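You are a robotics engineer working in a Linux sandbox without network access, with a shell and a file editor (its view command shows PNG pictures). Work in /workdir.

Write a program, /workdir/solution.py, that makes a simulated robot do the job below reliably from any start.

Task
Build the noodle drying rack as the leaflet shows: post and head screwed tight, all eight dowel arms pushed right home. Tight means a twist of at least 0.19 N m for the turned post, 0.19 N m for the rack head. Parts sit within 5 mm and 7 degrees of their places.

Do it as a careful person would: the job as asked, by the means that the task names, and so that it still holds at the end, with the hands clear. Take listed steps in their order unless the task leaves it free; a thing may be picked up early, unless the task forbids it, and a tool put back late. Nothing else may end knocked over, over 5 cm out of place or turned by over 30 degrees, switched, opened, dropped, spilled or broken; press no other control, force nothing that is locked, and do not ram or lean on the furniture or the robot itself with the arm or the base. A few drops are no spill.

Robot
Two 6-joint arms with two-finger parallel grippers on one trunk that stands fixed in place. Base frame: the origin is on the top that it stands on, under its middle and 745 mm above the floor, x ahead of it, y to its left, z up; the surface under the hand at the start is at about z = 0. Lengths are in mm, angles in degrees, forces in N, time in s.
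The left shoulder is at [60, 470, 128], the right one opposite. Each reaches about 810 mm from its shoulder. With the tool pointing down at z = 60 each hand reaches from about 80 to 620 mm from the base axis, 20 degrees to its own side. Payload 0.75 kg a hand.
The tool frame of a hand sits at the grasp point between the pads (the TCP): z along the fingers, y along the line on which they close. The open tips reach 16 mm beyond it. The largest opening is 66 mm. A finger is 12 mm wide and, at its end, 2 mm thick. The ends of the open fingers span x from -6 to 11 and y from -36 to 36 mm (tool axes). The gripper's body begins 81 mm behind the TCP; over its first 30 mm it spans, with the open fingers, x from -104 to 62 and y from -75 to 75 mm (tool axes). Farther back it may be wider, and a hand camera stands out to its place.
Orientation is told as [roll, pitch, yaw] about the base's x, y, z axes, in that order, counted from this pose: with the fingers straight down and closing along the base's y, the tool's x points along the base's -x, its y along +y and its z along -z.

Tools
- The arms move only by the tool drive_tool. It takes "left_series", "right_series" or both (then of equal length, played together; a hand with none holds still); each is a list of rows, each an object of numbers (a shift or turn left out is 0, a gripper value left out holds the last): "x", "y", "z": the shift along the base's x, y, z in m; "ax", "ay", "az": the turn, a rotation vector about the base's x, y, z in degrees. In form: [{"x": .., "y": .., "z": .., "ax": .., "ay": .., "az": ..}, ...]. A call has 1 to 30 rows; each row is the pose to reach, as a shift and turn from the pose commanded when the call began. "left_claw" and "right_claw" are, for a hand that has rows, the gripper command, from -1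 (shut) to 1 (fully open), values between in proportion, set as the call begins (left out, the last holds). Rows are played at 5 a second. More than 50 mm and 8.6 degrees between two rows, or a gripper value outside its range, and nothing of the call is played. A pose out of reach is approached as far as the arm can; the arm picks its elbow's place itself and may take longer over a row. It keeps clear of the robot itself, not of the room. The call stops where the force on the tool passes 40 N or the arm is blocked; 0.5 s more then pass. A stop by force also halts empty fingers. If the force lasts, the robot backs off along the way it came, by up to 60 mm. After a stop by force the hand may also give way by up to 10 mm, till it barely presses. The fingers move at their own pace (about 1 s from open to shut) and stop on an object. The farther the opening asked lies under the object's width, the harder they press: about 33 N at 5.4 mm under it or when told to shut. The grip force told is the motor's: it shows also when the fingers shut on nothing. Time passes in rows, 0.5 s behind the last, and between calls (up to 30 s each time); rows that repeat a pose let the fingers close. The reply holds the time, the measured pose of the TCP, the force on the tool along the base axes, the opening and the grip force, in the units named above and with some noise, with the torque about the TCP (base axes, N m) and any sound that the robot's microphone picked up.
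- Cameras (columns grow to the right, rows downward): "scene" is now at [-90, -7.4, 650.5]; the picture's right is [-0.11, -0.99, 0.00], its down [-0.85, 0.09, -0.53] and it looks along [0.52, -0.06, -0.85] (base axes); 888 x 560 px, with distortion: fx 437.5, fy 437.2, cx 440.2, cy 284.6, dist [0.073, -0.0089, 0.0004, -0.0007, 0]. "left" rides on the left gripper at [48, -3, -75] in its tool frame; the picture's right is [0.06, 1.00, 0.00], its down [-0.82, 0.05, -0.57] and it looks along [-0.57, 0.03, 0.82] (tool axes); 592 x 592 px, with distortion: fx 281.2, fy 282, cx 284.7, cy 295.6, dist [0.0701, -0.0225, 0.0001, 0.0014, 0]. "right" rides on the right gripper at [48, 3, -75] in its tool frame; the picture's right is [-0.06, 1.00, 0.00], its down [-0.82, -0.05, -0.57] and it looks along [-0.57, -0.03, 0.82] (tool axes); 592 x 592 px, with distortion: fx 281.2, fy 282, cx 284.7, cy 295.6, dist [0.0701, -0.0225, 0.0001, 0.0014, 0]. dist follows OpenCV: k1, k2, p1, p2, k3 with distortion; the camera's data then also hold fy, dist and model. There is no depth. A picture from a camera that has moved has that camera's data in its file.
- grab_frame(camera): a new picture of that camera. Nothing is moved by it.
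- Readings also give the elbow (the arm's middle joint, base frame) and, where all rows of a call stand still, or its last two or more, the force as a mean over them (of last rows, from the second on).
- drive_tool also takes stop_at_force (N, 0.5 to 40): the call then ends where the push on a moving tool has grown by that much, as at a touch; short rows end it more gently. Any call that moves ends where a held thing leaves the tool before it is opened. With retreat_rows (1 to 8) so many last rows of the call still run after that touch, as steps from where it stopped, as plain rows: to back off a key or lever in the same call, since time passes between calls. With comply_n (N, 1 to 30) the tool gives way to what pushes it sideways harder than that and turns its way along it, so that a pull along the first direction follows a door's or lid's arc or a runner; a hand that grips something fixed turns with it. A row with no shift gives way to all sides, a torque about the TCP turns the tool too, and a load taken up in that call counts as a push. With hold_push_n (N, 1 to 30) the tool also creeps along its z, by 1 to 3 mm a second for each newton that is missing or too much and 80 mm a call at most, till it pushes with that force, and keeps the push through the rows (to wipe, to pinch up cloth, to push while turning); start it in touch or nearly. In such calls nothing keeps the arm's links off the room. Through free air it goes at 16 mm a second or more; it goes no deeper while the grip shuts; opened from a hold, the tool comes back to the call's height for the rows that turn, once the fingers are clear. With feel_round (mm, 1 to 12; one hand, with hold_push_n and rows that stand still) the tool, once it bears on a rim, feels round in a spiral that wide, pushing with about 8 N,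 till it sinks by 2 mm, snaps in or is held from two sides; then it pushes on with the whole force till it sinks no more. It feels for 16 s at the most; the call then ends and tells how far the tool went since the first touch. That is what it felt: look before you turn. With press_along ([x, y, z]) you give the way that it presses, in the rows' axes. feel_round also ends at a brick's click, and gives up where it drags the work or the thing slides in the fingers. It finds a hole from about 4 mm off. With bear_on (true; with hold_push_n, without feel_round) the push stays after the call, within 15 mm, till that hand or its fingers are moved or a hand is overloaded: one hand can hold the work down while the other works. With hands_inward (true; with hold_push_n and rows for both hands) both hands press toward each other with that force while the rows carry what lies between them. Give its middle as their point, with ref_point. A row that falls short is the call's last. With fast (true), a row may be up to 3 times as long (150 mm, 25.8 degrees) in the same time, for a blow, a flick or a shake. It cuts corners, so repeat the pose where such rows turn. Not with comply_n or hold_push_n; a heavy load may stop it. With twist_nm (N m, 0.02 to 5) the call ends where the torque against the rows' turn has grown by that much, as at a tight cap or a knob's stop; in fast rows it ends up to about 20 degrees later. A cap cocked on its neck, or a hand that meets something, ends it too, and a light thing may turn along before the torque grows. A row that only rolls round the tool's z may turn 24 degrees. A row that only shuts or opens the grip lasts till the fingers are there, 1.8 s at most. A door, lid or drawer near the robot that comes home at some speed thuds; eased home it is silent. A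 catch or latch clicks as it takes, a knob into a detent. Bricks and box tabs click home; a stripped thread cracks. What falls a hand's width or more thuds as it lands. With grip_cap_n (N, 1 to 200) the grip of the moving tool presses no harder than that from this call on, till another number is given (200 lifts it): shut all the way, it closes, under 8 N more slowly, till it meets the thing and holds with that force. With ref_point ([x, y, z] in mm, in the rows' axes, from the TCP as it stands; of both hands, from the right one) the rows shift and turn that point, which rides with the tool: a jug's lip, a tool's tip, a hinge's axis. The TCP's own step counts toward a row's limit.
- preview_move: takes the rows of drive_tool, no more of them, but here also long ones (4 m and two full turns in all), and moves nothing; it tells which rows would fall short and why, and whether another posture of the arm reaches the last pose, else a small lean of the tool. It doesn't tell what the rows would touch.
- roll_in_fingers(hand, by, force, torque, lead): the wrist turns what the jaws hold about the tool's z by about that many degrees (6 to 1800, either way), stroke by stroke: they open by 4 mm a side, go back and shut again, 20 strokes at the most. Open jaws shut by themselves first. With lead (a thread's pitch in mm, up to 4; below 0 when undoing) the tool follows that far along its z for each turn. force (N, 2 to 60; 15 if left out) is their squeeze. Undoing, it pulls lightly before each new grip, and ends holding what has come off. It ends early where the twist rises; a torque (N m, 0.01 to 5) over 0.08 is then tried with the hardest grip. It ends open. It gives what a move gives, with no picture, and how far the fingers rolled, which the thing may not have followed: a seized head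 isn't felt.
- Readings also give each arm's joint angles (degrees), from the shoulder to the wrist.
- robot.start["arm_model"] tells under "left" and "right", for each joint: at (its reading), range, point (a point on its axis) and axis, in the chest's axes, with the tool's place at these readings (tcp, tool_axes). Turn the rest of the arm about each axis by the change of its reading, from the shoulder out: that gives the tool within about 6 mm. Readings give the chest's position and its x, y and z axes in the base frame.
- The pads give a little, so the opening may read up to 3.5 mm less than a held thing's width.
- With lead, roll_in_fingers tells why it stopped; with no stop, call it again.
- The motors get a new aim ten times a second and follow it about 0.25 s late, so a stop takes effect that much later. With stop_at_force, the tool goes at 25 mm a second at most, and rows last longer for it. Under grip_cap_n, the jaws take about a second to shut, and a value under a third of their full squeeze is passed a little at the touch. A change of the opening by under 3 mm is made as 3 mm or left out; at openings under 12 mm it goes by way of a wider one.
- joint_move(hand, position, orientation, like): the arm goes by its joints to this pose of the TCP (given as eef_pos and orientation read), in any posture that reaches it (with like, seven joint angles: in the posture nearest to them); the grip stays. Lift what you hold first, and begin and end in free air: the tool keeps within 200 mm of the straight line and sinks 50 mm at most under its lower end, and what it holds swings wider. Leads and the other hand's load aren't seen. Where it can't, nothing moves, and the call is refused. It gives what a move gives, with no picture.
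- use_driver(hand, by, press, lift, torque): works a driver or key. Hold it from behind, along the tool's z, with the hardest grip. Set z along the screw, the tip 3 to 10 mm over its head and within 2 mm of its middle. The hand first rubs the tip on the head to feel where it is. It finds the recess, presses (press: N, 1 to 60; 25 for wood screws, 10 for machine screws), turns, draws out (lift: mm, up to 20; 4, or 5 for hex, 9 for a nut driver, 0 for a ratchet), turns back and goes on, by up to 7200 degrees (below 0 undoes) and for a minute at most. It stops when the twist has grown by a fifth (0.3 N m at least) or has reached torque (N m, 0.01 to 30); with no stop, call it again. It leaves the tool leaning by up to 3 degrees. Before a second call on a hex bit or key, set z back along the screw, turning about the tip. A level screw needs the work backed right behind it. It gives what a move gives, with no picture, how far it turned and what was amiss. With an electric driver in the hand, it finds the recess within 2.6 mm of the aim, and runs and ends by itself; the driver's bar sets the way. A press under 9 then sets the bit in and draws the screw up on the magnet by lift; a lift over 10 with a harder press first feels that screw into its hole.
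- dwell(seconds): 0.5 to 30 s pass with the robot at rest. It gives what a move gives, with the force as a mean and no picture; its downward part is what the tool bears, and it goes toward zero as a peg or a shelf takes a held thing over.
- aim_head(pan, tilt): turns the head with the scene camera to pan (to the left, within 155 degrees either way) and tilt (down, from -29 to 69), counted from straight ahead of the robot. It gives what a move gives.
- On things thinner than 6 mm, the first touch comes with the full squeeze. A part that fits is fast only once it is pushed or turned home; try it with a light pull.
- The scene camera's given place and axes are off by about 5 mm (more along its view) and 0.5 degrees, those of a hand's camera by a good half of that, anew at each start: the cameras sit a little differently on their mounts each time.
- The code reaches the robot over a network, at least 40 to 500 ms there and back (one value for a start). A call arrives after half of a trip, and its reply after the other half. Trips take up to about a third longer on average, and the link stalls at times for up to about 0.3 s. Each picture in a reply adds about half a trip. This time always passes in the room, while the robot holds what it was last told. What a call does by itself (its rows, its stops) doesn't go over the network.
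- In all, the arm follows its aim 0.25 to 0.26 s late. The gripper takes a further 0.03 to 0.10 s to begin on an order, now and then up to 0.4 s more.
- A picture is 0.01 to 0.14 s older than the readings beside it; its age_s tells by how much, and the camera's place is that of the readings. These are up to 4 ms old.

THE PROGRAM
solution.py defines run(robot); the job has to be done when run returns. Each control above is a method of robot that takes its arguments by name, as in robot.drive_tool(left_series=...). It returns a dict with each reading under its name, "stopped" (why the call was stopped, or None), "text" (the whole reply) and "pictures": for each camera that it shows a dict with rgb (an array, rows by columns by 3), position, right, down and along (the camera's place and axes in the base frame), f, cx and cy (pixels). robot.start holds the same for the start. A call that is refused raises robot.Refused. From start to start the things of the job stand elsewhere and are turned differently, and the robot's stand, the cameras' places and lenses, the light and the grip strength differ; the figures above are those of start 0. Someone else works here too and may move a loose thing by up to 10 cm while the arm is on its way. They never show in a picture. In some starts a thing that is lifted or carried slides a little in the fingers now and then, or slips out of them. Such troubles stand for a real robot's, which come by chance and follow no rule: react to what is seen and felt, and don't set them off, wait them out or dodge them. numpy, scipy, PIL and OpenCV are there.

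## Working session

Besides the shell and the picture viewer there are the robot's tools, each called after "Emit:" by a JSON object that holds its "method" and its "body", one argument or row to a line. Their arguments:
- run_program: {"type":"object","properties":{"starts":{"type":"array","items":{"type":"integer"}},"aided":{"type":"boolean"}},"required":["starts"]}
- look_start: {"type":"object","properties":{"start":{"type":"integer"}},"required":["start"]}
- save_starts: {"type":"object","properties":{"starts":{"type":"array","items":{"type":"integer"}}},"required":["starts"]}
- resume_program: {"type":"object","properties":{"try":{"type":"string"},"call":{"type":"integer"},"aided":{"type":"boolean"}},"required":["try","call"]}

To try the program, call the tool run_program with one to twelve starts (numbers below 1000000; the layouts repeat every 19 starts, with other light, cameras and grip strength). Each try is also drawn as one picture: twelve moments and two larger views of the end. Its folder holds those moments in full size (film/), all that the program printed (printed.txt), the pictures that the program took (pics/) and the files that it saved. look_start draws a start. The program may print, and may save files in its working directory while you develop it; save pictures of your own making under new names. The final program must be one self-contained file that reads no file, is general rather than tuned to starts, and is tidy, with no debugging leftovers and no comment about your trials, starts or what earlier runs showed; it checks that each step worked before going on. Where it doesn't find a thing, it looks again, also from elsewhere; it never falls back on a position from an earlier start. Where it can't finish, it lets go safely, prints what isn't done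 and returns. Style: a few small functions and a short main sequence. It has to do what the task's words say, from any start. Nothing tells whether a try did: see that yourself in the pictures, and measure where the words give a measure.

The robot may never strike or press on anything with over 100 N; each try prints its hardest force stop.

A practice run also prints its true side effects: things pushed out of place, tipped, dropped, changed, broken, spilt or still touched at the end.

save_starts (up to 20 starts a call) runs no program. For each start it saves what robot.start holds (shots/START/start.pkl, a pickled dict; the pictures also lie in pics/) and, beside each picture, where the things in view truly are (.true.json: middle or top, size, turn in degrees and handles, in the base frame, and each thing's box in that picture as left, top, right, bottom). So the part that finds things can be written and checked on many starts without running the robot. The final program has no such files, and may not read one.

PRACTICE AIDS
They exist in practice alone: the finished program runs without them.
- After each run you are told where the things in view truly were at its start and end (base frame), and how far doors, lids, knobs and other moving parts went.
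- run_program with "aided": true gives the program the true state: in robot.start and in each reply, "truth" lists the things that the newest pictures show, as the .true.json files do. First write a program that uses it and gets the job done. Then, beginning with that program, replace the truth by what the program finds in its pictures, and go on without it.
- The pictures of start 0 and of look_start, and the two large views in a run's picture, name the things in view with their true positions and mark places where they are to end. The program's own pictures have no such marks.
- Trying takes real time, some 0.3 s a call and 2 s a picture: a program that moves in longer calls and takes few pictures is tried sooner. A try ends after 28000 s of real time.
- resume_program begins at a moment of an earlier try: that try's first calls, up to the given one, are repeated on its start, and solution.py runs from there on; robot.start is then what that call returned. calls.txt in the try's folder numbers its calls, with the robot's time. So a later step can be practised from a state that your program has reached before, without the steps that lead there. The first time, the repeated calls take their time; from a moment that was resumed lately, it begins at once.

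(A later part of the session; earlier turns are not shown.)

```bash
cd /workdir; ls -R runs/002_start0; cat runs/002_start0/calls.txt | cut -c1-200; cut -c1-900 runs/002_start0/printed.txt | grep -v "'name'"
```

```text
runs/002_start0:
calls.txt
film
film.png
pics
printed.txt
solution.py

runs/002_start0/film:
00_0s.png
01_0s.png
02_6s.png
03_6s.png
04_12s.png
05_12s.png
06_19s.png
07_19s.png
08_19s.png
09_19s.png
10_19s.png
11_19s.png

runs/002_start0/pics:
000_left.json
000_left.png
000_right.json
000_right.png
000_scene.json
000_scene.png
002_left.json
002_left.png
006_left.json
006_left.png
008_left.json
008_left.png
011_right.json
011_right.png
013_right.json
013_right.png
016_right.json
016_right.png
017_scene.json
017_scene.png
1 1.8 s drive_tool
2 1.9 s grab_frame
3 3.6 s dwell
4 6.5 s drive_tool
5 6.6 s grab_frame
6 9.9 s drive_tool
7 10.1 s grab_frame
8 11.8 s drive_tool
9 11.9 s grab_frame
10 15.2 s drive_tool
11 15.3 s grab_frame
12 18.7 s drive_tool
13 18.8 s grab_frame
14 19.0 s grab_frame
15 19.2 s preview_move
/workdir/runs/002_start0 ['.link', 'solution.py', 'printed.txt', 'pics'] ['Refused', 'start']
GO left [300, 60, 120] [0, 0, 0] real 1.04 []
{'stopped': None, 'time_s': 1.8, 'left_eef_pos': [299.5, 61.0, 124.6], 'left_orientation': [-0.4, -0.2, -0.1], 'left_wrist_force': [0.1, -0.5, 4.5], 'left_torque': [0.27, 0.16, -0.02], 'left_width': 66.0, 'left_grip_force': 0.1, 'left_joint angles': [59.6, 24.2, 0.0, 76.0, 0.1, 79.4, 59.5], 'left_elbow': [150.1, 316.9, 377.1], "left joints allow a turn about the tool's z of": [230.0, -110.0]}
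time_s: 1.8
left_eef_pos: [299.5, 61.0, 124.6]
left_orientation: [-0.4, -0.2, -0.1]
left_wrist_force: [0.1, -0.5, 4.5]
left_torque: [0.27, 0.16, -0.02]
left_width: 66.0
left_grip_force: 0.1
left_joint angles: [59.6, 24.2, 0.0, 76.0, 0.1, 79.4, 59.5]
left_elbow: [150.1, 316.9, 377.1]
right_eef_pos: [343.2, -288.1, 265.4]
right_orientation: [-0.4, 0.6, 0.2]
right_wrist_force: [-3.2, -1.2, -2.1]
right_torque: [0.13, -0.25, -0.03]
right_width: 66.0
right_grip_force: 0.0
right_joint angles: [32.7, -3.5, 0.0, 87.0, 0.0, 97.3, 32.5]
right_elbow: [95.0, -447.9, 431.0]
left joints allow a turn about the tool's z of: [230.0, -110.0]
chest position: [0.1, -0.1, 128.1]
chest axes: [[1.0, 0.0, 0.0], [0.0, 1.0, 0.0], [0.0, 0.0, 1.0]]
head pan, tilt: [-6.1, 58.3]
dict_keys(['stopped', 'text', 'time_s', 'left_eef_pos', 'left_orientation', 'left_wrist_force', 'left_torque', 'left_width', 'left_grip_force', 'left_joint angles', 'left_elbow', 'right_eef_pos', 'right_orientation', 'right_wrist_force', 'right_torque', 'right_width', 'right_grip_force', 'right_joint angles', 'right_elbow', "left joints allow a turn about the tool's z of", 'chest position', 'chest axes', 'head pan, tilt', 'truth', 'pictures'])
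0.9398527145385742 dict_keys(['stopped', 'text', 'taken', 'truth', 'pictures']) taken
time_s: 3.6
left_eef_pos: [299.2, 61.6, 123.3]
left_orientation: [-0.3, -0.1, 0.2]
left_wrist_force: [1.4, -2.1, 4.0]
left_mean force: [1.32, -1.9, 3.75]
left_torque: [0.2, 0.22, -0.01]
left_width: 66.0
left_grip_force: 0.1
left_joint angles: [59.6, 24.2, 0.0, 76.2, 0.1, 79.3, 59.7]
left_elbow: [150.1, 316.9, 377.1]
right_eef_pos: [343.1, -288.2, 265.4]
right_orientation: [-0.4, 0.6, 0.2]
right_wrist_force: [-0.2, -1.2, -1.0]
right_mean force: [-1.47, -0.66, -1.66]
right_torque: [0.11, -0.24, -0.01]
right_width: 66.0
right_grip_force: 0.2
right_joint angles: [32.7, -3.5, 0.0, 87.0, 0.0, 97.3, 32.5]
right_elbow: [95.0, -447.9, 431.0]
chest position: [0.1, -0.1, 128.1]
chest axes: [[1.0, 0.0, 0.0], [0.0, 1.0, 0.0], [0.0, 0.0, 1.0]]
head pan, tilt: [-6.1, 58.3]
GO left [453, 318, 150] [0, 0, 0] real 1.46 []
{'stopped': None, 'time_s': 6.5, 'left_eef_pos': [449.5, 319.1, 147.3], 'left_orientation': [-0.3, 0.7, 0.4], 'left_wrist_force': [-4.4, 2.5, -4.4], 'left_torque': [-0.02, -0.31, -0.02], 'left_width': 66.0, 'left_grip_force': 0.3, 'left_joint angles': [20.9, 13.0, 0.0, 88.5, 0.6, 79.0, 21.1], 'left_elbow': [177.1, 424.9, 407.0], "left joints allow a turn about the tool's z of": [190.0, -150.0]}
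GO left [453, 318, 110] [0, 0, 85] real 1.72 []
{'stopped': None, 'time_s': 9.9, 'left_eef_pos': [451.2, 319.9, 116.6], 'left_orientation': [-0.3, -0.7, 85.3], 'left_wrist_force': [0.5, 0.4, 4.4], 'left_torque': [0.05, 0.3, 0.03], 'left_width': 66.0, 'left_grip_force': 0.1, 'left_joint angles': [21.4, 14.3, 0.0, 92.7, -0.8, 72.9, 106.8], 'left_elbow': [183.0, 421.9, 404.1], "left joints allow a turn about the tool's z of": [280.0, -60.0]}
GO right [327, -314, 130] [0, 0, 0] real 0.94 []
{'stopped': None, 'time_s': 11.8, 'right_eef_pos': [324.3, -312.7, 131.3], 'right_orientation': [-0.3, 0.4, 0.1], 'right_wrist_force': [5.5, 3.7, 1.6], 'right_torque': [-0.1, 0.25, -0.03], 'right_width': 66.0, 'right_grip_force': 0.0, 'right_joint angles': [30.8, -6.2, 0.0, 115.9, 0.0, 70.8, 30.7], 'right_elbow': [82.8, -455.9, 433.1], "right joints allow a turn about the tool's z of": [140.0, -200.0]}
GO right [300, -200, 120] [0, 0, 90] real 1.71 []
{'stopped': None, 'time_s': 15.2, 'right_eef_pos': [297.9, -202.5, 119.0], 'right_orientation': [1.2, -0.1, 89.6], 'right_wrist_force': [-5.2, -6.6, -3.3], 'right_torque': [0.28, -0.15, -0.03], 'right_width': 66.0, 'right_grip_force': 0.0, 'right_joint angles': [47.8, 3.8, 0.0, 106.6, 1.0, 70.4, -42.1], 'right_elbow': [112.9, -411.0, 423.1], "right joints allow a turn about the tool's z of": [210.0, -130.0]}
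GO right [200, -246, 100] [0, 0, 0] real 1.71 []
{'stopped': None, 'time_s': 18.7, 'right_eef_pos': [201.7, -247.7, 100.8], 'right_orientation': [-0.7, 0.0, 0.4], 'right_wrist_force': [4.3, 7.4, 0.6], 'right_torque': [-0.31, 0.13, 0.09], 'right_width': 66.0, 'right_grip_force': 0.1, 'right_joint angles': [57.8, -11.8, 0.0, 128.2, -0.4, 64.2, 57.6], 'right_elbow': [58.0, -473.0, 434.3], "right joints allow a turn about the tool's z of": [110.0, -230.0]}
```

```bash
cd /workdir; cat > mont.py <<'EOF'
import sys
from PIL import Image, ImageDraw
def mont(files,out,cols=3,scale=1.0,crop=None):
    ims=[]
    for f in files:
        im=Image.open(f).convert('RGB') if isinstance(f,str) else Image.fromarray(f)
        if crop: im=im.crop(crop)
        if scale!=1: im=im.resize((int(im.width*scale),int(im.height*scale)),Image.LANCZOS)
        if isinstance(f,str): ImageDraw.Draw(im).text((3,3),f.split('/')[-1],fill=(0,255,0))
        ims.append(im)
    w=max(i.width for i in ims);h=max(i.height for i in ims)
    cols=min(cols,len(ims))
    m=Image.new('RGB',(w*cols,h*((len(ims)+cols-1)//cols)))
    for k,i in enumerate(ims): m.paste(i,((k%cols)*w,(k//cols)*h))
    m.save(out)
if __name__=='__main__':
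    import argparse
    p=argparse.ArgumentParser();p.add_argument('files',nargs='+');p.add_argument('-c',type=int,default=3);p.add_argument('-s',type=float,default=1);p.add_argument('-o',default='/workdir/v/a.png');p.add_argument('--crop',default=None)
    a=p.parse_args()
    mont(a.files,a.o,a.c,a.s,tuple(map(int,a.crop.split(','))) if a.crop else None)
EOF
cd runs/002_start0/pics; python3 /workdir/mont.py 002_left.png 006_left.png 008_left.png 011_right.png 013_right.png 016_right.png; cat 002_left.json
```

```text
{"position": [252.0, 59.6, 199.8], "right": [-0.0623, 0.998, -0.0053], "down": [0.8154, 0.054, 0.5764], "along": [0.5755, 0.0317, -0.8172], "f": 281.2, "cx": 284.7, "cy": 295.6, "fy": 282.0, "dist": [0.0701, -0.0225, 0.0001, 0.0014, 0], "model": "radial", "age_s": 0.035}
```

View /workdir/v/a.png

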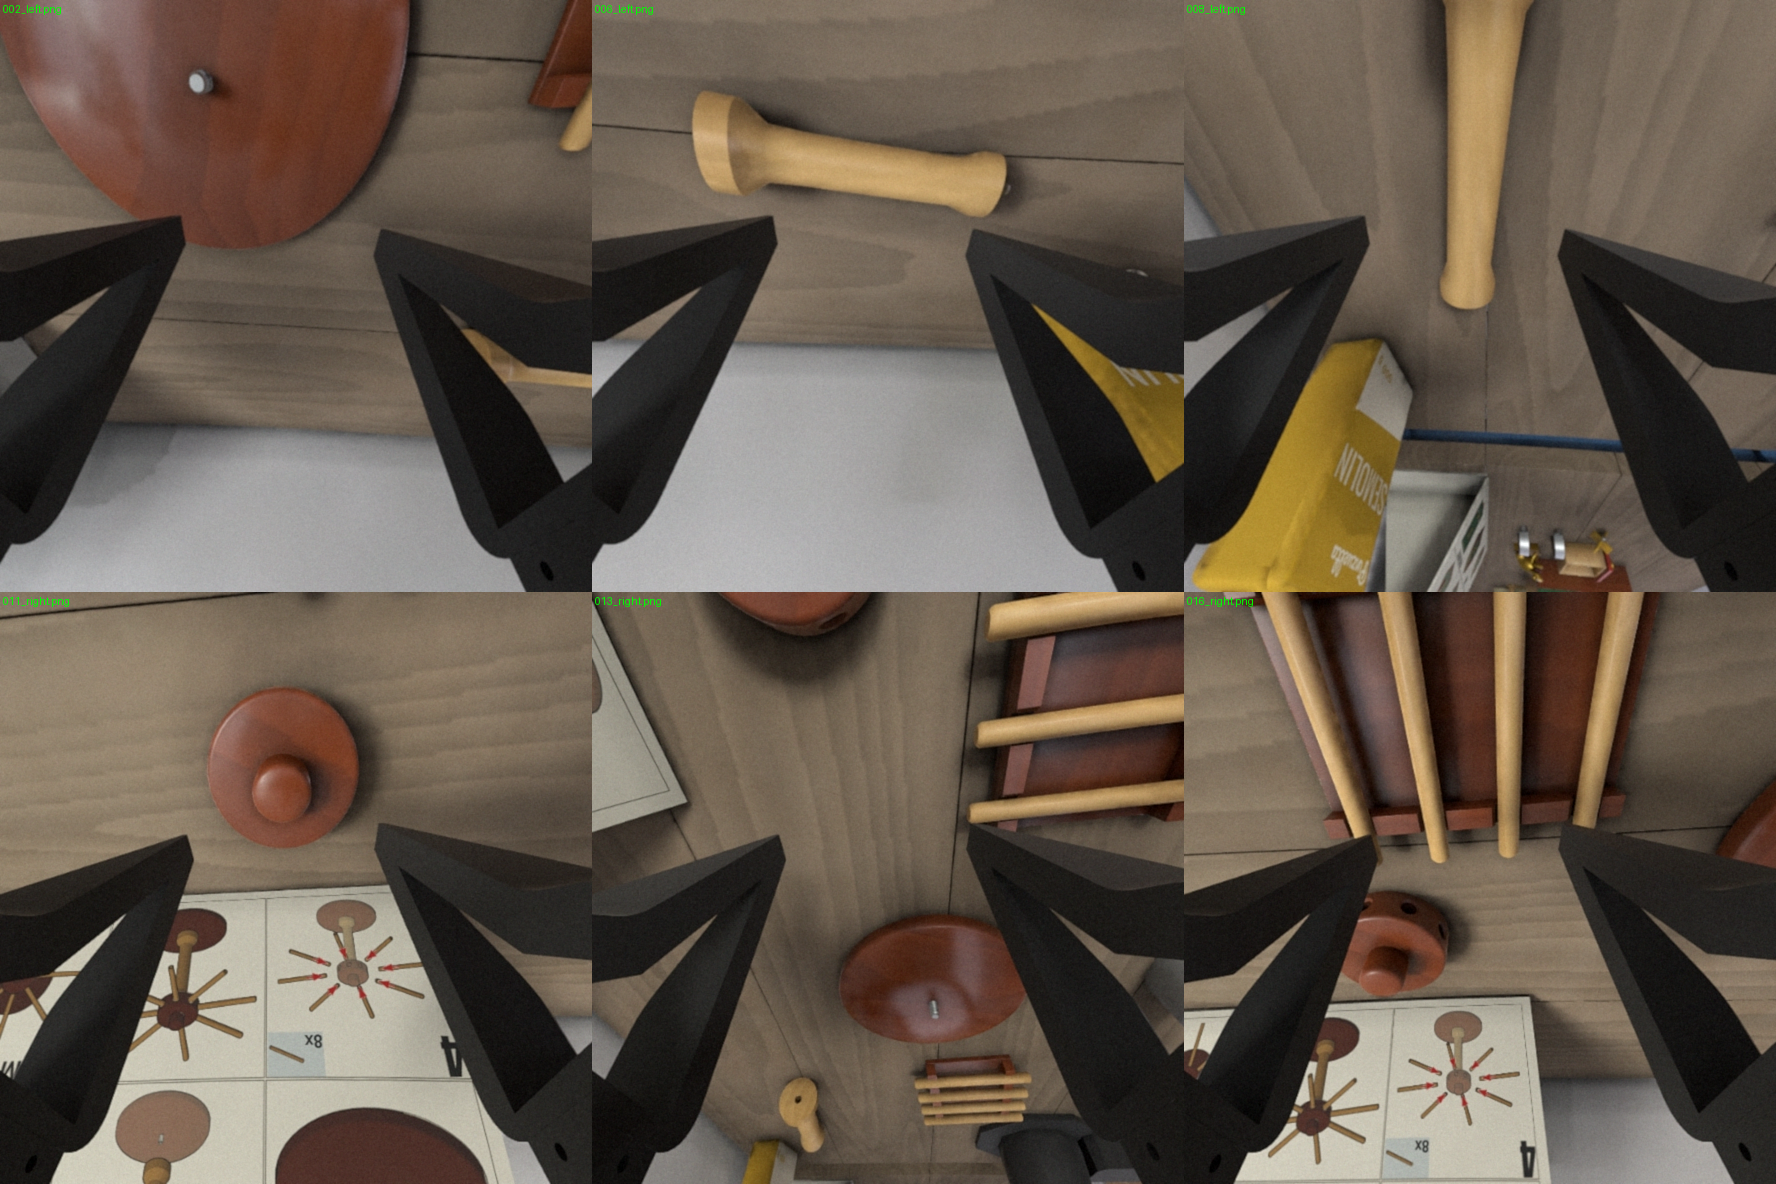

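View /workdir/runs/002_start0/film.png

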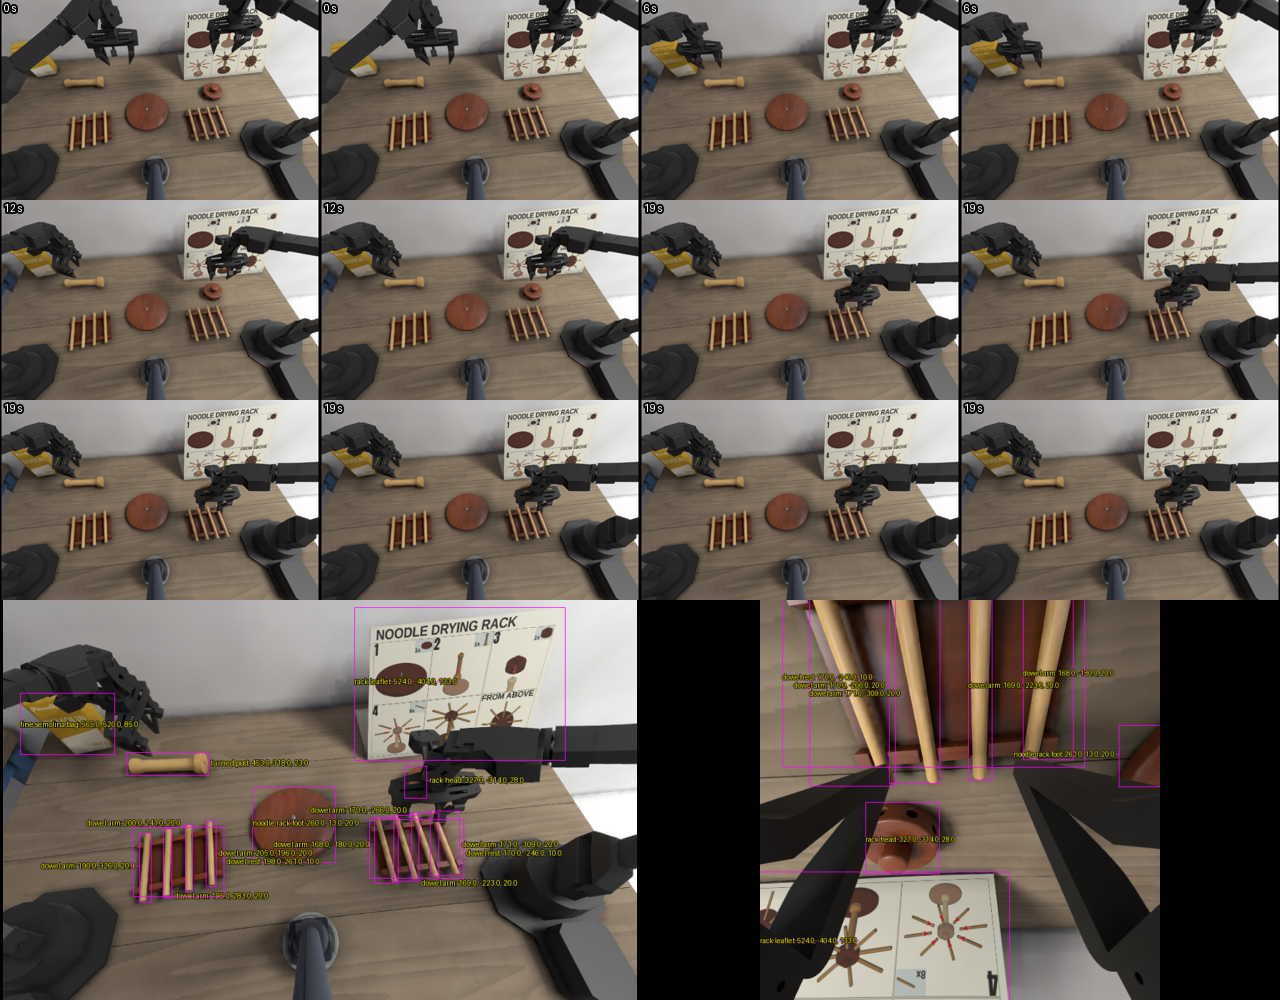

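```bash
cd /workdir; cat > dev.py <<'EOF'
import numpy as np, json, cv2, pickle, glob, os
from PIL import Image
from scipy.spatial.transform import Rotation as Rot
def loadpic(f):
    d=json.load(open(f[:-4]+'.json'))
    for k in('position','right','down','along','dist'): d[k]=np.array(d[k],float)
    d['rgb']=np.array(Image.open(f).convert('RGB'))
    return d
def camT(d):
    R=np.c_[d['right'],d['down'],d['along']]
    u,_,v=np.linalg.svd(R); return np.array(d['position'],float),u@v
def proj(d,P,pose=None):
    p,R=pose or camT(d)
    c=(np.atleast_2d(P)-p)@R
    x=c[:,0]/c[:,2];y=c[:,1]/c[:,2];r2=x*x+y*y
    k1,k2,p1,p2,k3=d['dist']
    g=1+k1*r2+k2*r2*r2+k3*r2**3
    return np.c_[(x*g+2*p1*x*y+p2*(r2+2*x*x))*d['f']+d['cx'],(y*g+p1*(r2+2*y*y)+2*p2*x*y)*d['fy']+d['cy']]
def rays(d,uv,pose=None):
    p,R=pose or camT(d)
    K=np.array([[d['f'],0,d['cx']],[0,d['fy'],d['cy']],[0,0,1]])
    n=cv2.undistortPointsIter(np.array(uv,float).reshape(-1,1,2),K,d['dist'],None,None,(3,30,1e-8)).reshape(-1,2)
    return np.c_[n,np.ones(len(n))]@R.T
def onplane(d,uv,z,pose=None):
    p,R=pose or camT(d); r=rays(d,uv,pose)
    return p+r*((z-p[2])/r[:,2])[:,None]
def circle(c,r,n=90):
    t=np.linspace(0,2*np.pi,n); return np.array(c)+r*np.c_[np.cos(t),np.sin(t),0*t]
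EOF
python3 - <<'EOF'
from dev import *
from mont import mont
T=json.load(open('shots/0/pics/000_scene.true.json'))['things']
ims=[]
for f in ['002_left','006_left','011_right','013_right','016_right','017_scene']:
    d=loadpic(f'runs/002_start0/pics/{f}.png'); im=d['rgb'].copy()
    def dr(P):
        if (((P-d['position'])@d['along'])<20).any(): return
        for u in proj(d,P):
            if abs(u).max()<2000: cv2.circle(im,tuple(int(round(x)) for x in u),1,(0,255,0),-1)
    for t in T:
        c=np.array(t['centre']);y=np.radians(t['yaw']);a=np.array([np.cos(y),np.sin(y),0])
        if 'foot' in t['name']: dr(circle([*c[:2],15],95)); dr(circle([*c[:2],40],4))
        if 'head' in t['name']: dr(circle([*c[:2],30],45));dr(circle([*c[:2],50],15))
        if 'arm' in t['name']: dr(c+np.linspace(-75,75,20)[:,None]*a)
        if 'post' in t['name']: dr(c+np.linspace(-94,94,20)[:,None]*a)
    ims.append(im if f[-1]!='e' else im[:,100:692])
mont(ims,'v/a.png',scale=0.8)
EOF
```

```text
(no output)
```

View /workdir/v/a.png

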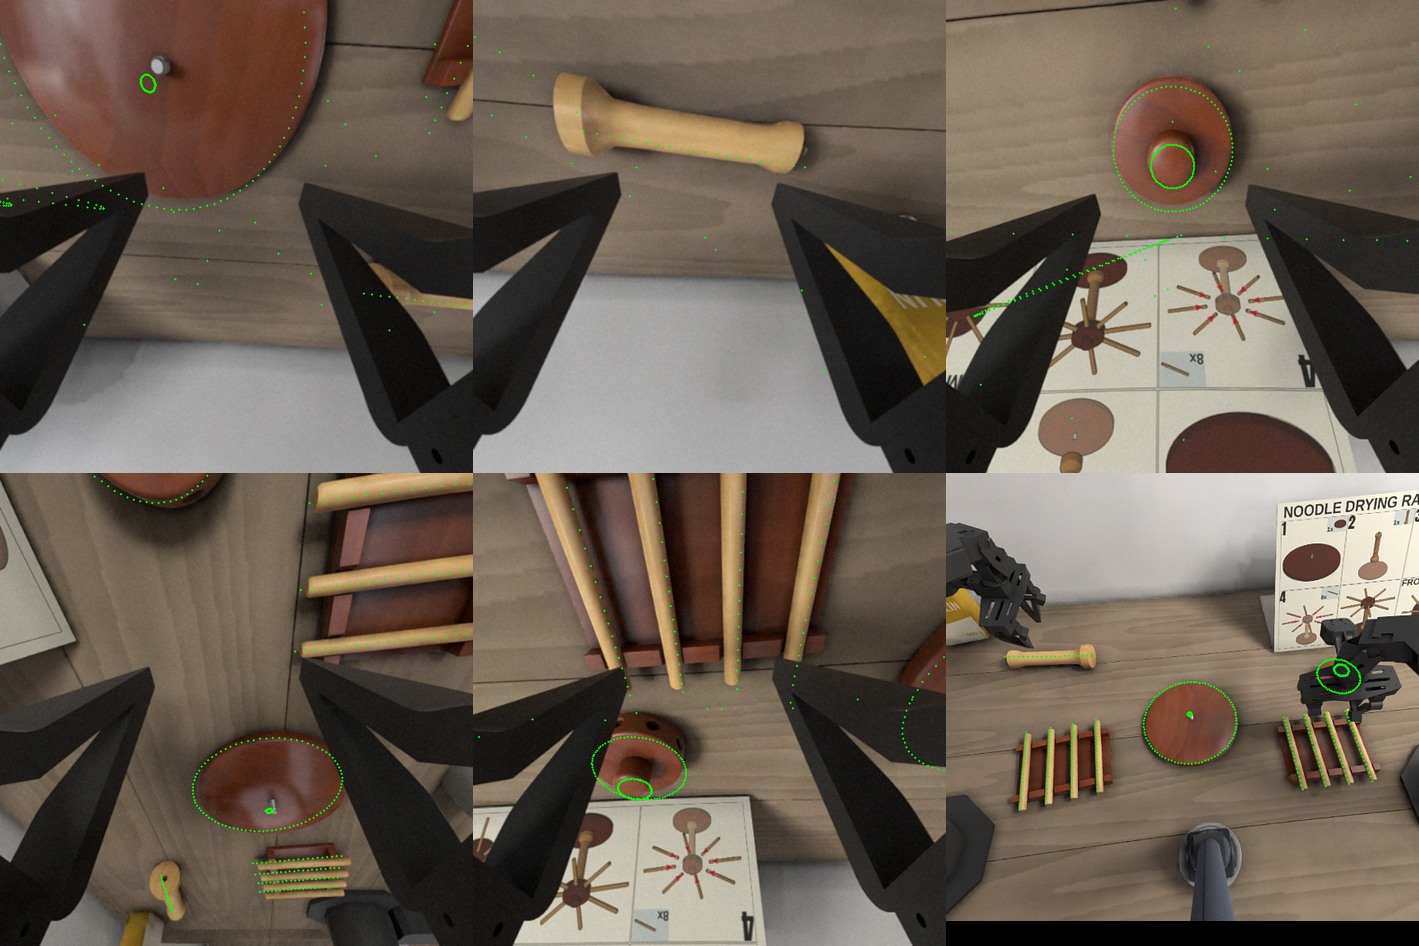

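```bash
cd /workdir; cat > kin.py <<'EOF'
import numpy as np
from scipy.spatial.transform import Rotation as Rot
from scipy.optimize import least_squares
R0=np.diag([-1.,1,-1])
J=[0,1,3,4,5,6]
def rot(v): return Rot.from_rotvec(v,degrees=True).as_matrix()
def eul(e): return Rot.from_euler('xyz',e,degrees=True).as_matrix()@R0
def toeul(R): return Rot.from_matrix(R@R0.T).as_euler('xyz',degrees=True)
def pose(r,h): return np.array(r[h+'_eef_pos']), eul(r[h+'_orientation'])
class Kin:
    def __init__(s,start,h):
        m=start['arm_model'][h]
        s.at=np.array(m['at'])[J]; s.rng=np.array(m['range'])[J]
        s.pt=np.array(m['point'])[J]+[0,0,128]; s.ax=np.array(m['axis'])[J]
        s.ax/=np.linalg.norm(s.ax,axis=1)[:,None]
        s.tcp=np.array(m['tcp'])+[0,0,128]; u,_,v=np.linalg.svd(np.array(m['tool_axes']).T); s.R=u@v
    def fk(s,q,full=False):
        R=np.eye(3);t=np.zeros(3);P=[];A=[]
        for i in range(6):
            P.append(R@s.pt[i]+t);A.append(R@s.ax[i])
            Ri=rot(s.ax[i]*(q[i]-s.at[i]))
            t=t+R@(s.pt[i]-Ri@s.pt[i]);R=R@Ri
        if full: return R@s.tcp+t,R@s.R,np.array(P),np.array(A)
        return R@s.tcp+t,R@s.R
    def ik(s,p,R,q0):
        q=np.array(q0,float)
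        for it in range(60):
            pp,RR,P,A=s.fk(q,True)
            e=np.r_[p-pp,200*Rot.from_matrix(R@RR.T).as_rotvec()]
            if np.linalg.norm(e)<0.1: break
            Jm=np.r_[np.cross(A,pp-P).T,200*A.T]
            dq=np.degrees(np.linalg.solve(Jm.T@Jm+100*np.eye(6),Jm.T@e))
            q=np.clip(q+dq*min(1,25/abs(dq).max()),s.rng[:,0],s.rng[:,1])
        return q,np.linalg.norm(e)
def tool(az,lean,roll=0):
    """-x side faces azimuth az; the fingers lean forward (toward az) by lean"""
    return rot([0,0,az])@rot([0,-lean,0])@R0@rot([0,0,roll])
EOF
cat > solution.py <<'EOF'
import sys; sys.path.insert(0,'/workdir')
from kin import *
import pickle, time
def run(robot):
    st=robot.start; r=st; log=[]
    T={t['name']:np.array(t['centre']) for t in st['truth']}
    foot=T['noodle rack foot']
    K={h:Kin(st,h) for h in('left','right')}
    rng=np.random.default_rng(1)
    def jm(h,p,R,q=None):
        kw={} if q is None else dict(like=[float(x) for x in np.insert(q,2,0)])
        return robot.joint_move(hand=h,position=[float(x) for x in p],orientation=[float(x) for x in toeul(R)],**kw)
    park={'left':(np.array([300,520,330.]),tool(0,0)),'right':(np.array([280,-520,330.]),tool(0,0))}
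    def shot(h):
        r=robot.dwell(seconds=0.5)
        pic=robot.grab_frame(camera=h)['pictures'][h]
        log.append((h,{k:v for k,v in r.items() if k not in('text','pictures')},dict(pic)))
        return r
    for h in park: r=jm(h,*park[h])
    shot('scene')
    for h,sg in(('left',1),('right',-1)):
        n=0
        while n<30:
            p=np.array([rng.uniform(150,380),sg*rng.uniform(-60,330),rng.uniform(140,300)])
            aim=foot+[rng.uniform(-60,60),sg*rng.uniform(-100,200),0]
            az=np.degrees(np.arctan2(*(aim-p)[1::-1]))+rng.uniform(-30,30)
            if np.hypot(*(aim-p)[:2])<100: az=rng.uniform(-180,180)
            lean=rng.uniform(-25,10) if n%3 else rng.uniform(0,40)
            R=rot([rng.uniform(-12,12),rng.uniform(-12,12),0])@tool(az,lean)
            if np.hypot(*p[:2])<220: continue
            q,e=K[h].ik(p,R,np.array(r[h+'_joint angles'])[J]*[1,1,1,0,1,0])
            if e>1 or abs(q[3])>100 or (abs(q-K[h].rng.T)<4).any(): continue
            _,_,P,_=K[h].fk(q,True)
            if h=='right' and max(P[4][0],(p+R@[-104,0,-100])[0])>400 and p[1]<-100: continue
            try: r=jm(h,p,R,q)
            except robot.Refused as ex: print('refused',ex); continue
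            r=shot(h); n+=1
            print(h,n,p.round(),q.round(),r[h+'_joint angles'],(pose(r,h)[0]-p).round(1),r['time_s'])
        r=jm(h,*park[h])
    pickle.dump((dict(st),log),open('log.pkl','wb'))
EOF
```

```text
(no output)
```

Emit:
{"method": "run_program", "body": {
  "starts": [0],
  "aided": true
}}

```text
start 0: the program ran to its end; ended at 214 s after 186 calls; force stops 0; side effects: none; picture: runs/003_start0/film.png
truly, at the start (base frame, mm): noodle rack foot middle [260.0, 13.0, 20.0], turned 165.0 degrees; dowel arm middle [190.0, 326.0, 20.0], turned 6.0 degrees; dowel arm middle [195.0, 283.0, 20.0], turned 6.0 degrees; dowel arm middle [200.0, 241.0, 20.0], turned 6.0 degrees; dowel arm middle [205.0, 196.0, 20.0], turned 6.0 degrees; dowel arm middle [168.0, -180.0, 20.0], turned 1.0 degrees; dowel arm middle [169.0, -223.0, 20.0], turned 1.0 degrees; dowel arm middle [170.0, -266.0, 20.0], turned 1.0 degrees; dowel arm middle [171.0, -309.0, 20.0], turned 1.0 degrees; turned post middle [453.0, 318.0, 23.0], turned 85.0 degrees; rack head middle [327.0, -314.0, 28.0], turned -118.0 degrees; rack leaflet middle [524.0, -404.0, 133.0], turned -90.0 degrees; dowel rest middle [170.0, -246.0, 10.0], turned -89.0 degrees; dowel rest middle [198.0, 261.0, 10.0], turned -84.0 degrees
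truly, at the end (base frame, mm): noodle rack foot middle [260.0, 13.0, 20.0], turned 165.0 degrees; dowel arm middle [190.0, 326.0, 20.0], turned 6.0 degrees; dowel arm middle [195.0, 283.0, 20.0], turned 6.0 degrees; dowel arm middle [200.0, 241.0, 20.0], turned 6.0 degrees; dowel arm middle [205.0, 196.0, 20.0], turned 6.0 degrees; dowel arm middle [168.0, -180.0, 20.0], turned 1.0 degrees; dowel arm middle [169.0, -223.0, 20.0], turned 1.0 degrees; dowel arm middle [170.0, -266.0, 20.0], turned 1.0 degrees; dowel arm middle [171.0, -309.0, 20.0], turned 1.0 degrees; turned post middle [453.0, 318.0, 23.0], turned 85.0 degrees; rack head middle [327.0, -314.0, 28.0], turned -118.0 degrees; rack leaflet middle [524.0, -404.0, 133.0], turned -90.0 degrees; fine semolina bag middle [565.0, 520.0, 85.0], turned -80.0 degrees; dowel rest middle [198.0, 261.0, 10.0], turned -84.0 degrees; dowel rest middle [170.0, -246.0, 10.0], turned -89.0 degrees
-46.] [70.1, 31.5, 0.0, 60.7, -12.4, 94.8, -45.4] [-0.7 -2.  -7.3] 146.9
right 12 [ 271. -152.  219.] [ 58.  10.  79.  -2.  99. -74.] [57.7, 11.7, 0.0, 79.3, -2.4, 99.0, -74.3] [  1.5   2.  -11.4] 149.5
right 13 [ 204. -223.  217.] [ 47. -24. 119.  20.  72. -26.] [47.0, -22.9, 0.0, 118.7, 19.4, 72.5, -26.4] [-0.1 -0.4 -4.9] 152.4
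right 14 [ 295. -323.  257.] [ 29. -19. 104.   4.  89. -46.] [28.7, -18.8, 0.0, 105.1, 4.7, 89.0, -45.9] [-1.5 -0.7 -4.9] 155.0
right 15 [ 191. -260.  194.] [ 67. -12. 112. -12.  94.   5.] [67.3, -12.2, 0.0, 112.0, -11.8, 93.7, 4.6] [ 0.1  0.5 -1.5] 157.9
right 16 [ 327. -311.  176.] [ 17. -14. 118.  23.  69. -73.] [17.7, -13.3, 0.0, 118.4, 22.2, 69.1, -72.2] [-0.5  0.  -6.3] 161.1
right 17 [ 358. -276.  287.] [ 47.  11.  70. -29. 117. -65.] [46.8, 11.4, 0.0, 71.1, -28.3, 117.1, -65.4] [-0.1 -0.1 -5.5] 164.3
right 18 [ 347. -109.  141.] [  59.   22.   78.  -18.   82. -101.] [59.1, 22.2, 0.0, 78.5, -18.0, 81.9, -101.2] [-0.5 -1.4 -3.2] 167.2
right 19 [342. -25. 236.] [ 58.  30.  46.  -1.  94. -56.] [58.1, 30.3, 0.0, 46.6, -1.2, 94.0, -56.4] [-0.7 -0.  -8.1] 169.9
right 20 [ 268. -248.  300.] [ 55.   1.  78. -14. 118. -47.] [55.1, 2.1, 0.0, 77.9, -14.0, 117.5, -47.2] [ 1.8  4.4 -7.6] 172.8
right 21 [ 334. -288.  296.] [ 37.  -6.  84.  -5.  99. -46.] [36.6, -5.1, 0.0, 84.4, -4.7, 99.6, -45.9] [ 1.9  2.  -7.5] 175.3
right 22 [ 345. -218.  172.] [  33.    8.   93.   16.   85. -124.] [33.6, 7.8, 0.0, 92.9, 15.4, 84.9, -124.0] [-1.1 -0.4 -2.6] 178.5
right 23 [ 289. -190.  209.] [54. -1. 95. -6. 84. 74.] [53.9, 0.5, 0.0, 95.1, -5.8, 84.1, 73.7] [ 0.5  0.  -9.3] 183.2
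right 24 [ 300. -309.  269.] [ 32. -21. 104.   3.  85. -85.] [32.3, -19.6, 0.0, 104.1, 2.3, 84.8, -84.6] [ 2.   1.5 -5. ] 187.3
right 25 [ 348. -109.  184.] [ 51.  29.  57.   1. 104. 168.] [51.0, 29.5, 0.0, 58.0, 0.8, 103.5, 168.2] [ 0.2 -1.3 -6.5] 192.8
right 26 [235. -56. 202.] [ 64.  18.  72.   8.  90. -54.] [63.3, 19.4, 0.0, 71.7, 8.0, 90.6, -54.2] [  2.    0.3 -14.7] 197.8
right 27 [348. -92. 254.] [ 54.  18.  62.  -2.  91. -33.] [53.7, 19.2, 0.0, 62.9, -2.4, 91.0, -33.0] [  0.7   1.2 -19.4] 200.2
right 28 [ 340. -252.  193.] [ 34.  -0.  97.   7.  83. -70.] [34.4, 0.8, 0.0, 97.6, 6.3, 83.3, -69.9] [ 0.2  0.7 -8.7] 203.1
right 29 [ 314. -280.  183.] [ 36.  -3. 102.   2.  88. -43.] [35.7, -1.7, 0.0, 102.4, 1.5, 87.1, -43.3] [ 1.7  0.2 -7.5] 205.6
right 30 [ 298. -253.  204.] [ 43. -10. 105.  -1.  80. 167.] [42.6, -8.4, 0.0, 105.4, -0.4, 80.2, 166.4] [ 0.4 -0.2 -7.1] 210.4
```

```bash
cd /workdir; head -32 runs/003_start0/printed.txt | cut -c1-150 | tail -12; python3 mont.py $(ls runs/003_start0/pics/*.png | tail -60 | awk 'NR%2==0') -c 6 -s 0.5
```

```text
left 21 [293.  38. 204.] [ 73.  21.  71. -30.  83. -79.] [73.3, 21.0, 0.0, 72.1, -29.1, 82.6, -79.0] [-2.5  1.6 -7.8] 76.3
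left 22 [283. 254. 183.] [ 41.  -3. 103.   4.  89. -61.] [41.6, -2.0, 0.0, 103.1, 4.0, 88.4, -61.2] [ 0.7 -0.9 -7.3] 79.2
left 23 [191. 185. 171.] [ 70.  -3. 105.  -7.  85.  -0.] [69.7, -2.7, 0.0, 105.2, -6.8, 85.1, -0.4] [-0.7  0.9 -2.2] 82.2
left 24 [159. 265. 148.] [ 61. -28. 132.   4.  69.  47.] [60.8, -26.9, 0.0, 132.3, 4.3, 69.1, 47.3] [-0.   0.7 -3.5] 84.9
left 25 [251. 187. 201.] [ 51. -18. 117.   9.  57. -45.] [51.5, -17.6, 0.0, 118.1, 9.4, 57.3, -44.7] [-2.4  2.9 -6.6] 88.3
left 26 [372. 210. 273.] [  33.   10.   70.   14.  101. -120.] [33.4, 10.4, 0.0, 70.2, 13.5, 100.7, -120.0] [-1.   0.1 -6.3] 91.4
left 27 [239. 179. 180.] [ 65.  10.  90. -12. 100. -28.] [65.4, 10.2, 0.0, 90.0, -12.2, 100.2, -28.6] [-0.2  0.6 -3. ] 94.8
left 28 [219. 257. 215.] [ 54. -42. 136.  -2.  48.  -7.] [53.8, -41.8, 0.0, 136.0, -1.1, 48.5, -8.2] [-0.6  0.6 -4.2] 98.0
left 29 [314.  25. 192.] [  71.   23.   71.  -29.   77. -115.] [70.8, 22.9, 0.0, 71.5, -28.4, 77.0, -114.9] [-0.9  1.5 -8.2] 101.5
left 30 [313.  60. 222.] [ 64.  31.  47. -14. 107. -63.] [63.7, 31.5, 0.0, 47.7, -13.6, 107.1, -63.2] [ 0.   0.1 -6.7] 104.4
right 1 [ 334. -191.  230.] [ 44.   2.  88.   2.  84. -29.] [44.3, 1.8, 0.0, 88.9, 2.2, 83.9, -28.9] [-1.9 -2.8 -6.3] 110.0
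right 2 [ 186. -235.  190.] [ 69.   3. 100. -10. 108. -31.] [69.1, 3.1, 0.0, 100.1, -10.4, 108.0, -30.6] [ 0.3  0.6 -1.9] 112.7
```

View /workdir/v/a.png

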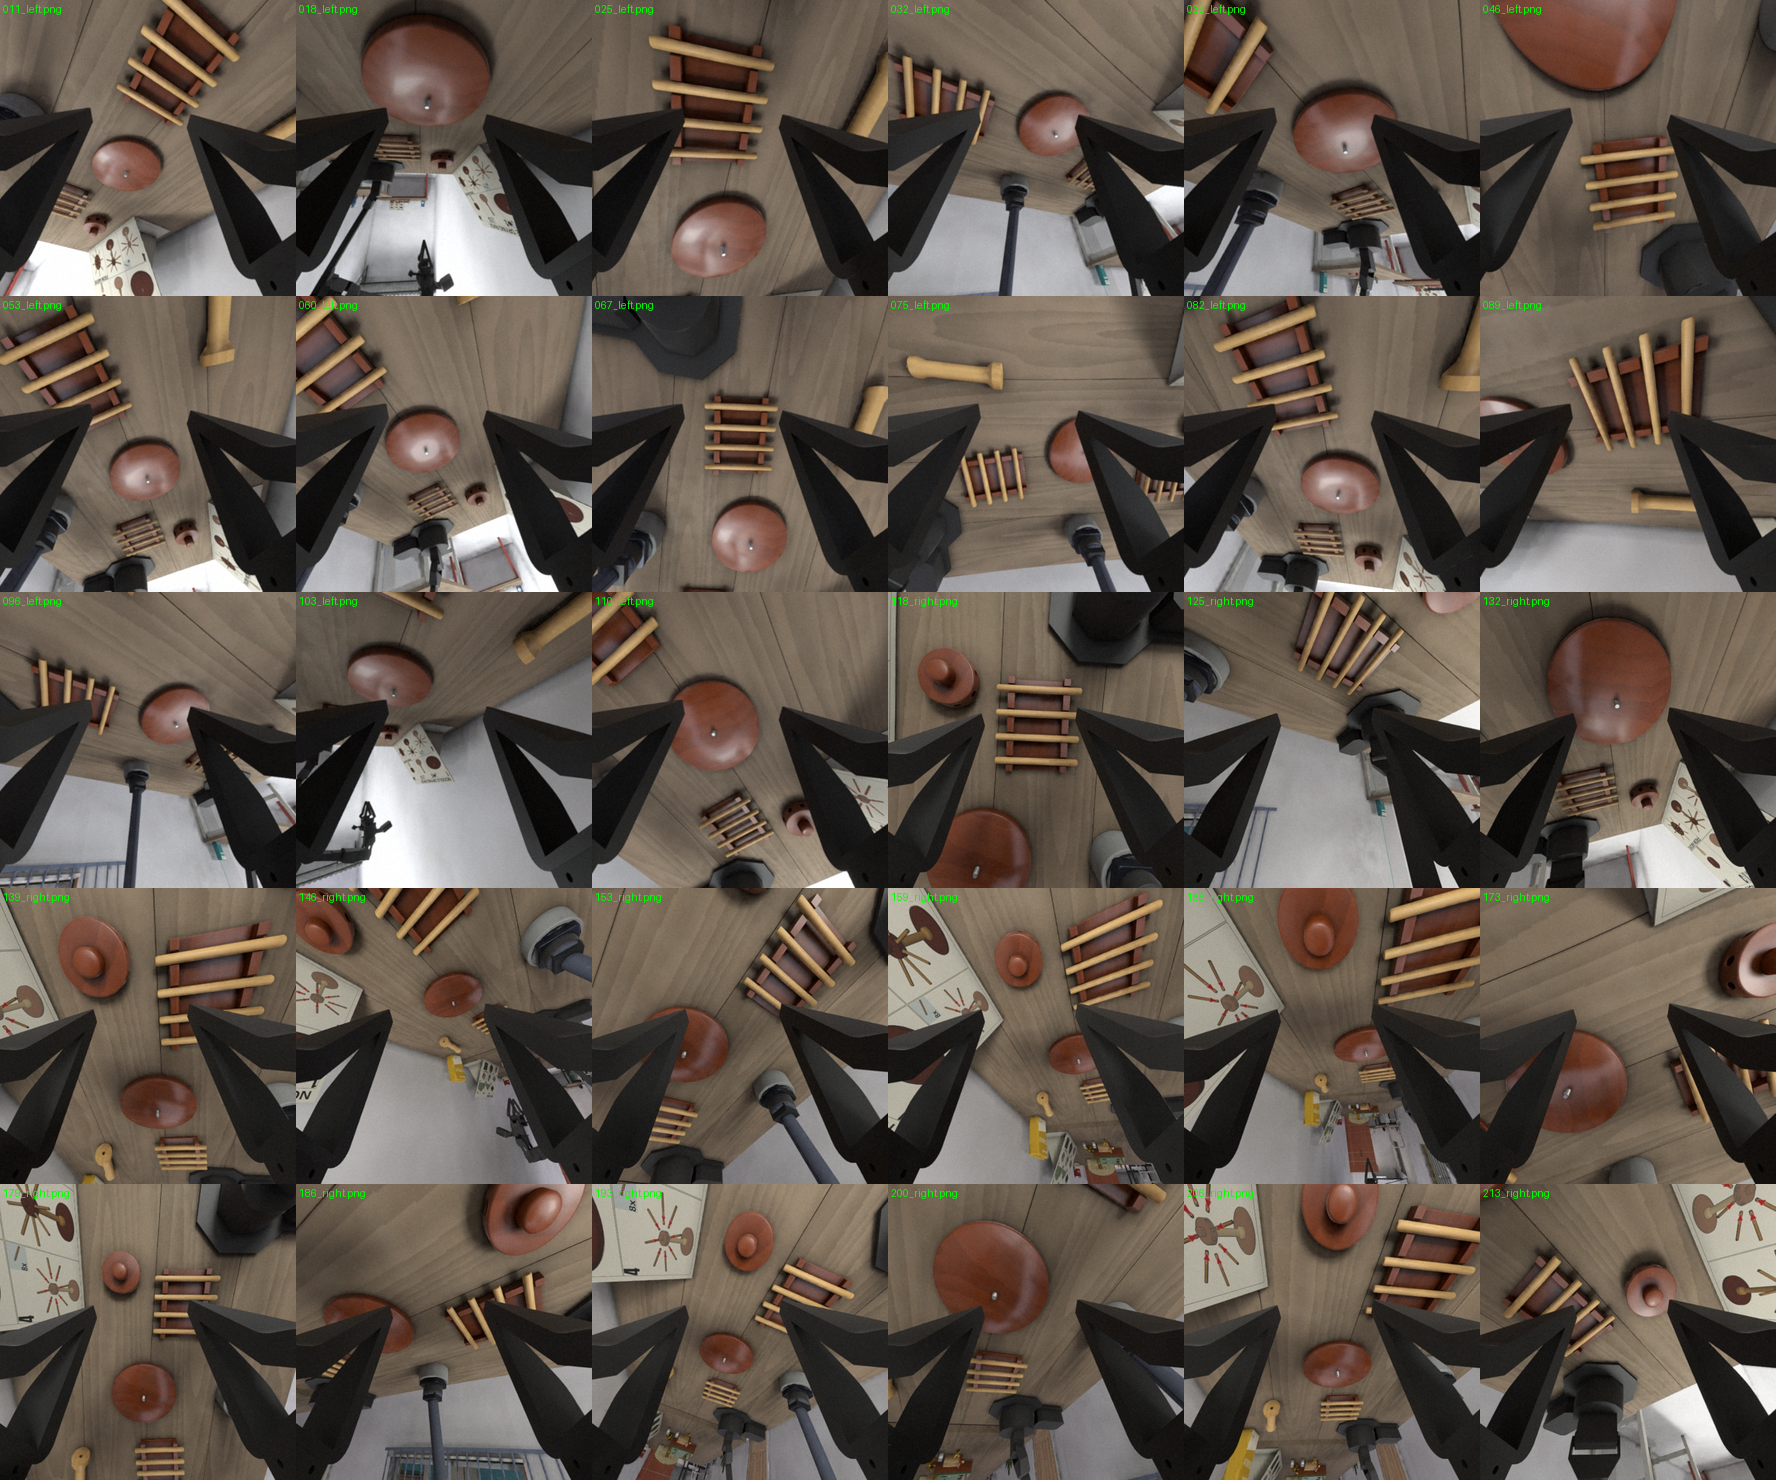

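```bash
cd /workdir; cat > sfm.py <<'EOF'
from dev import *
import sys
from scipy.optimize import least_squares
from scipy.sparse import lil_matrix
run=sys.argv[1]
st,log=pickle.load(open(run+'/log.pkl','rb'))
pics=[l[2] for l in log]
# finger masks
masks={}
for h in('left','right'):
    G=np.array([p['rgb'].mean(2)/np.median(p['rgb']) for l,p in zip(log,pics) if l[0]==h])
    m=(np.percentile(G,90,axis=0)<0.55).astype(np.uint8)
    masks[h]=255-255*cv2.dilate(m,np.ones((15,15)))
sift=cv2.SIFT_create(nfeatures=2500,contrastThreshold=0.012,edgeThreshold=8)
F=[]
for l,p in zip(log,pics):
    g=cv2.cvtColor(p['rgb'],cv2.COLOR_RGB2GRAY); g=cv2.GaussianBlur(g,(0,0),0.7)
    g=cv2.createCLAHE(2.0,(4,4)).apply(g)
    k,d=sift.detectAndCompute(g,masks.get(l[0]))
    d=np.sqrt(d/d.sum(1,keepdims=True)).astype(np.float32)
    uv=np.array([x.pt for x in k])-0.25
    r=rays(p,uv,(np.zeros(3),np.eye(3)))
    F.append((uv,d,r))
N=len(pics); M=[]
for i in range(N):
    for j in range(i):
        S=F[i][1]@F[j][1].T
        a=S.argmax(1); b=S.argmax(0)
        s2=np.partition(S,-2,axis=1)[:,-2]; s1=S.max(1)
        ok=(b[a]==np.arange(len(a)))&(np.sqrt(np.maximum(2-2*s1,0))<0.8*np.sqrt(2-2*s2))
        ii=np.where(ok)[0]; jj=a[ok]
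        (pi,Ri),(pj,Rj)=camT(pics[i]),camT(pics[j])
        ri=F[i][2][ii]@Ri.T; rj=F[j][2][jj]@Rj.T
        ri/=np.linalg.norm(ri,axis=1)[:,None]; rj/=np.linalg.norm(rj,axis=1)[:,None]
        n=np.cross(ri,pj-pi); n/=np.linalg.norm(n,axis=1)[:,None]
        ok=abs((n*rj).sum(1))<0.2
        ii,jj=ii[ok],jj[ok]
        if len(ii)<14: continue
        E,m=cv2.findEssentialMat(F[i][2][ii,:2],F[j][2][jj,:2],np.eye(3),cv2.RANSAC,0.999,1.0/280)
        if m is None or m.sum()<12: continue
        m=m.ravel()>0
        M+= [(i,a,j,b) for a,b in zip(ii[m],jj[m])]
print(len(M))
pickle.dump(([f[0] for f in F],[f[2] for f in F],M),open(run+'/matches.pkl','wb'))
print(np.bincount(np.array(M)[:,[0,2]].ravel(),minlength=N))
EOF
time python3 sfm.py runs/003_start0
```

```text
12843
[ 716  224  625  494  360  433  328  234  437  596  355  411   45  441
  714  143  520  462  433  326  297  177  489  472  117  534  334  316
  299  128  438  829  148  579  143  226  230  220  406  717  508  226
  396  499  889  293  481  493   59  561  781  854   59  495 1103  138
  389  590  665  548  263]
real	1m34.810s
user	2m58.075s
sys	0m0.923s
```

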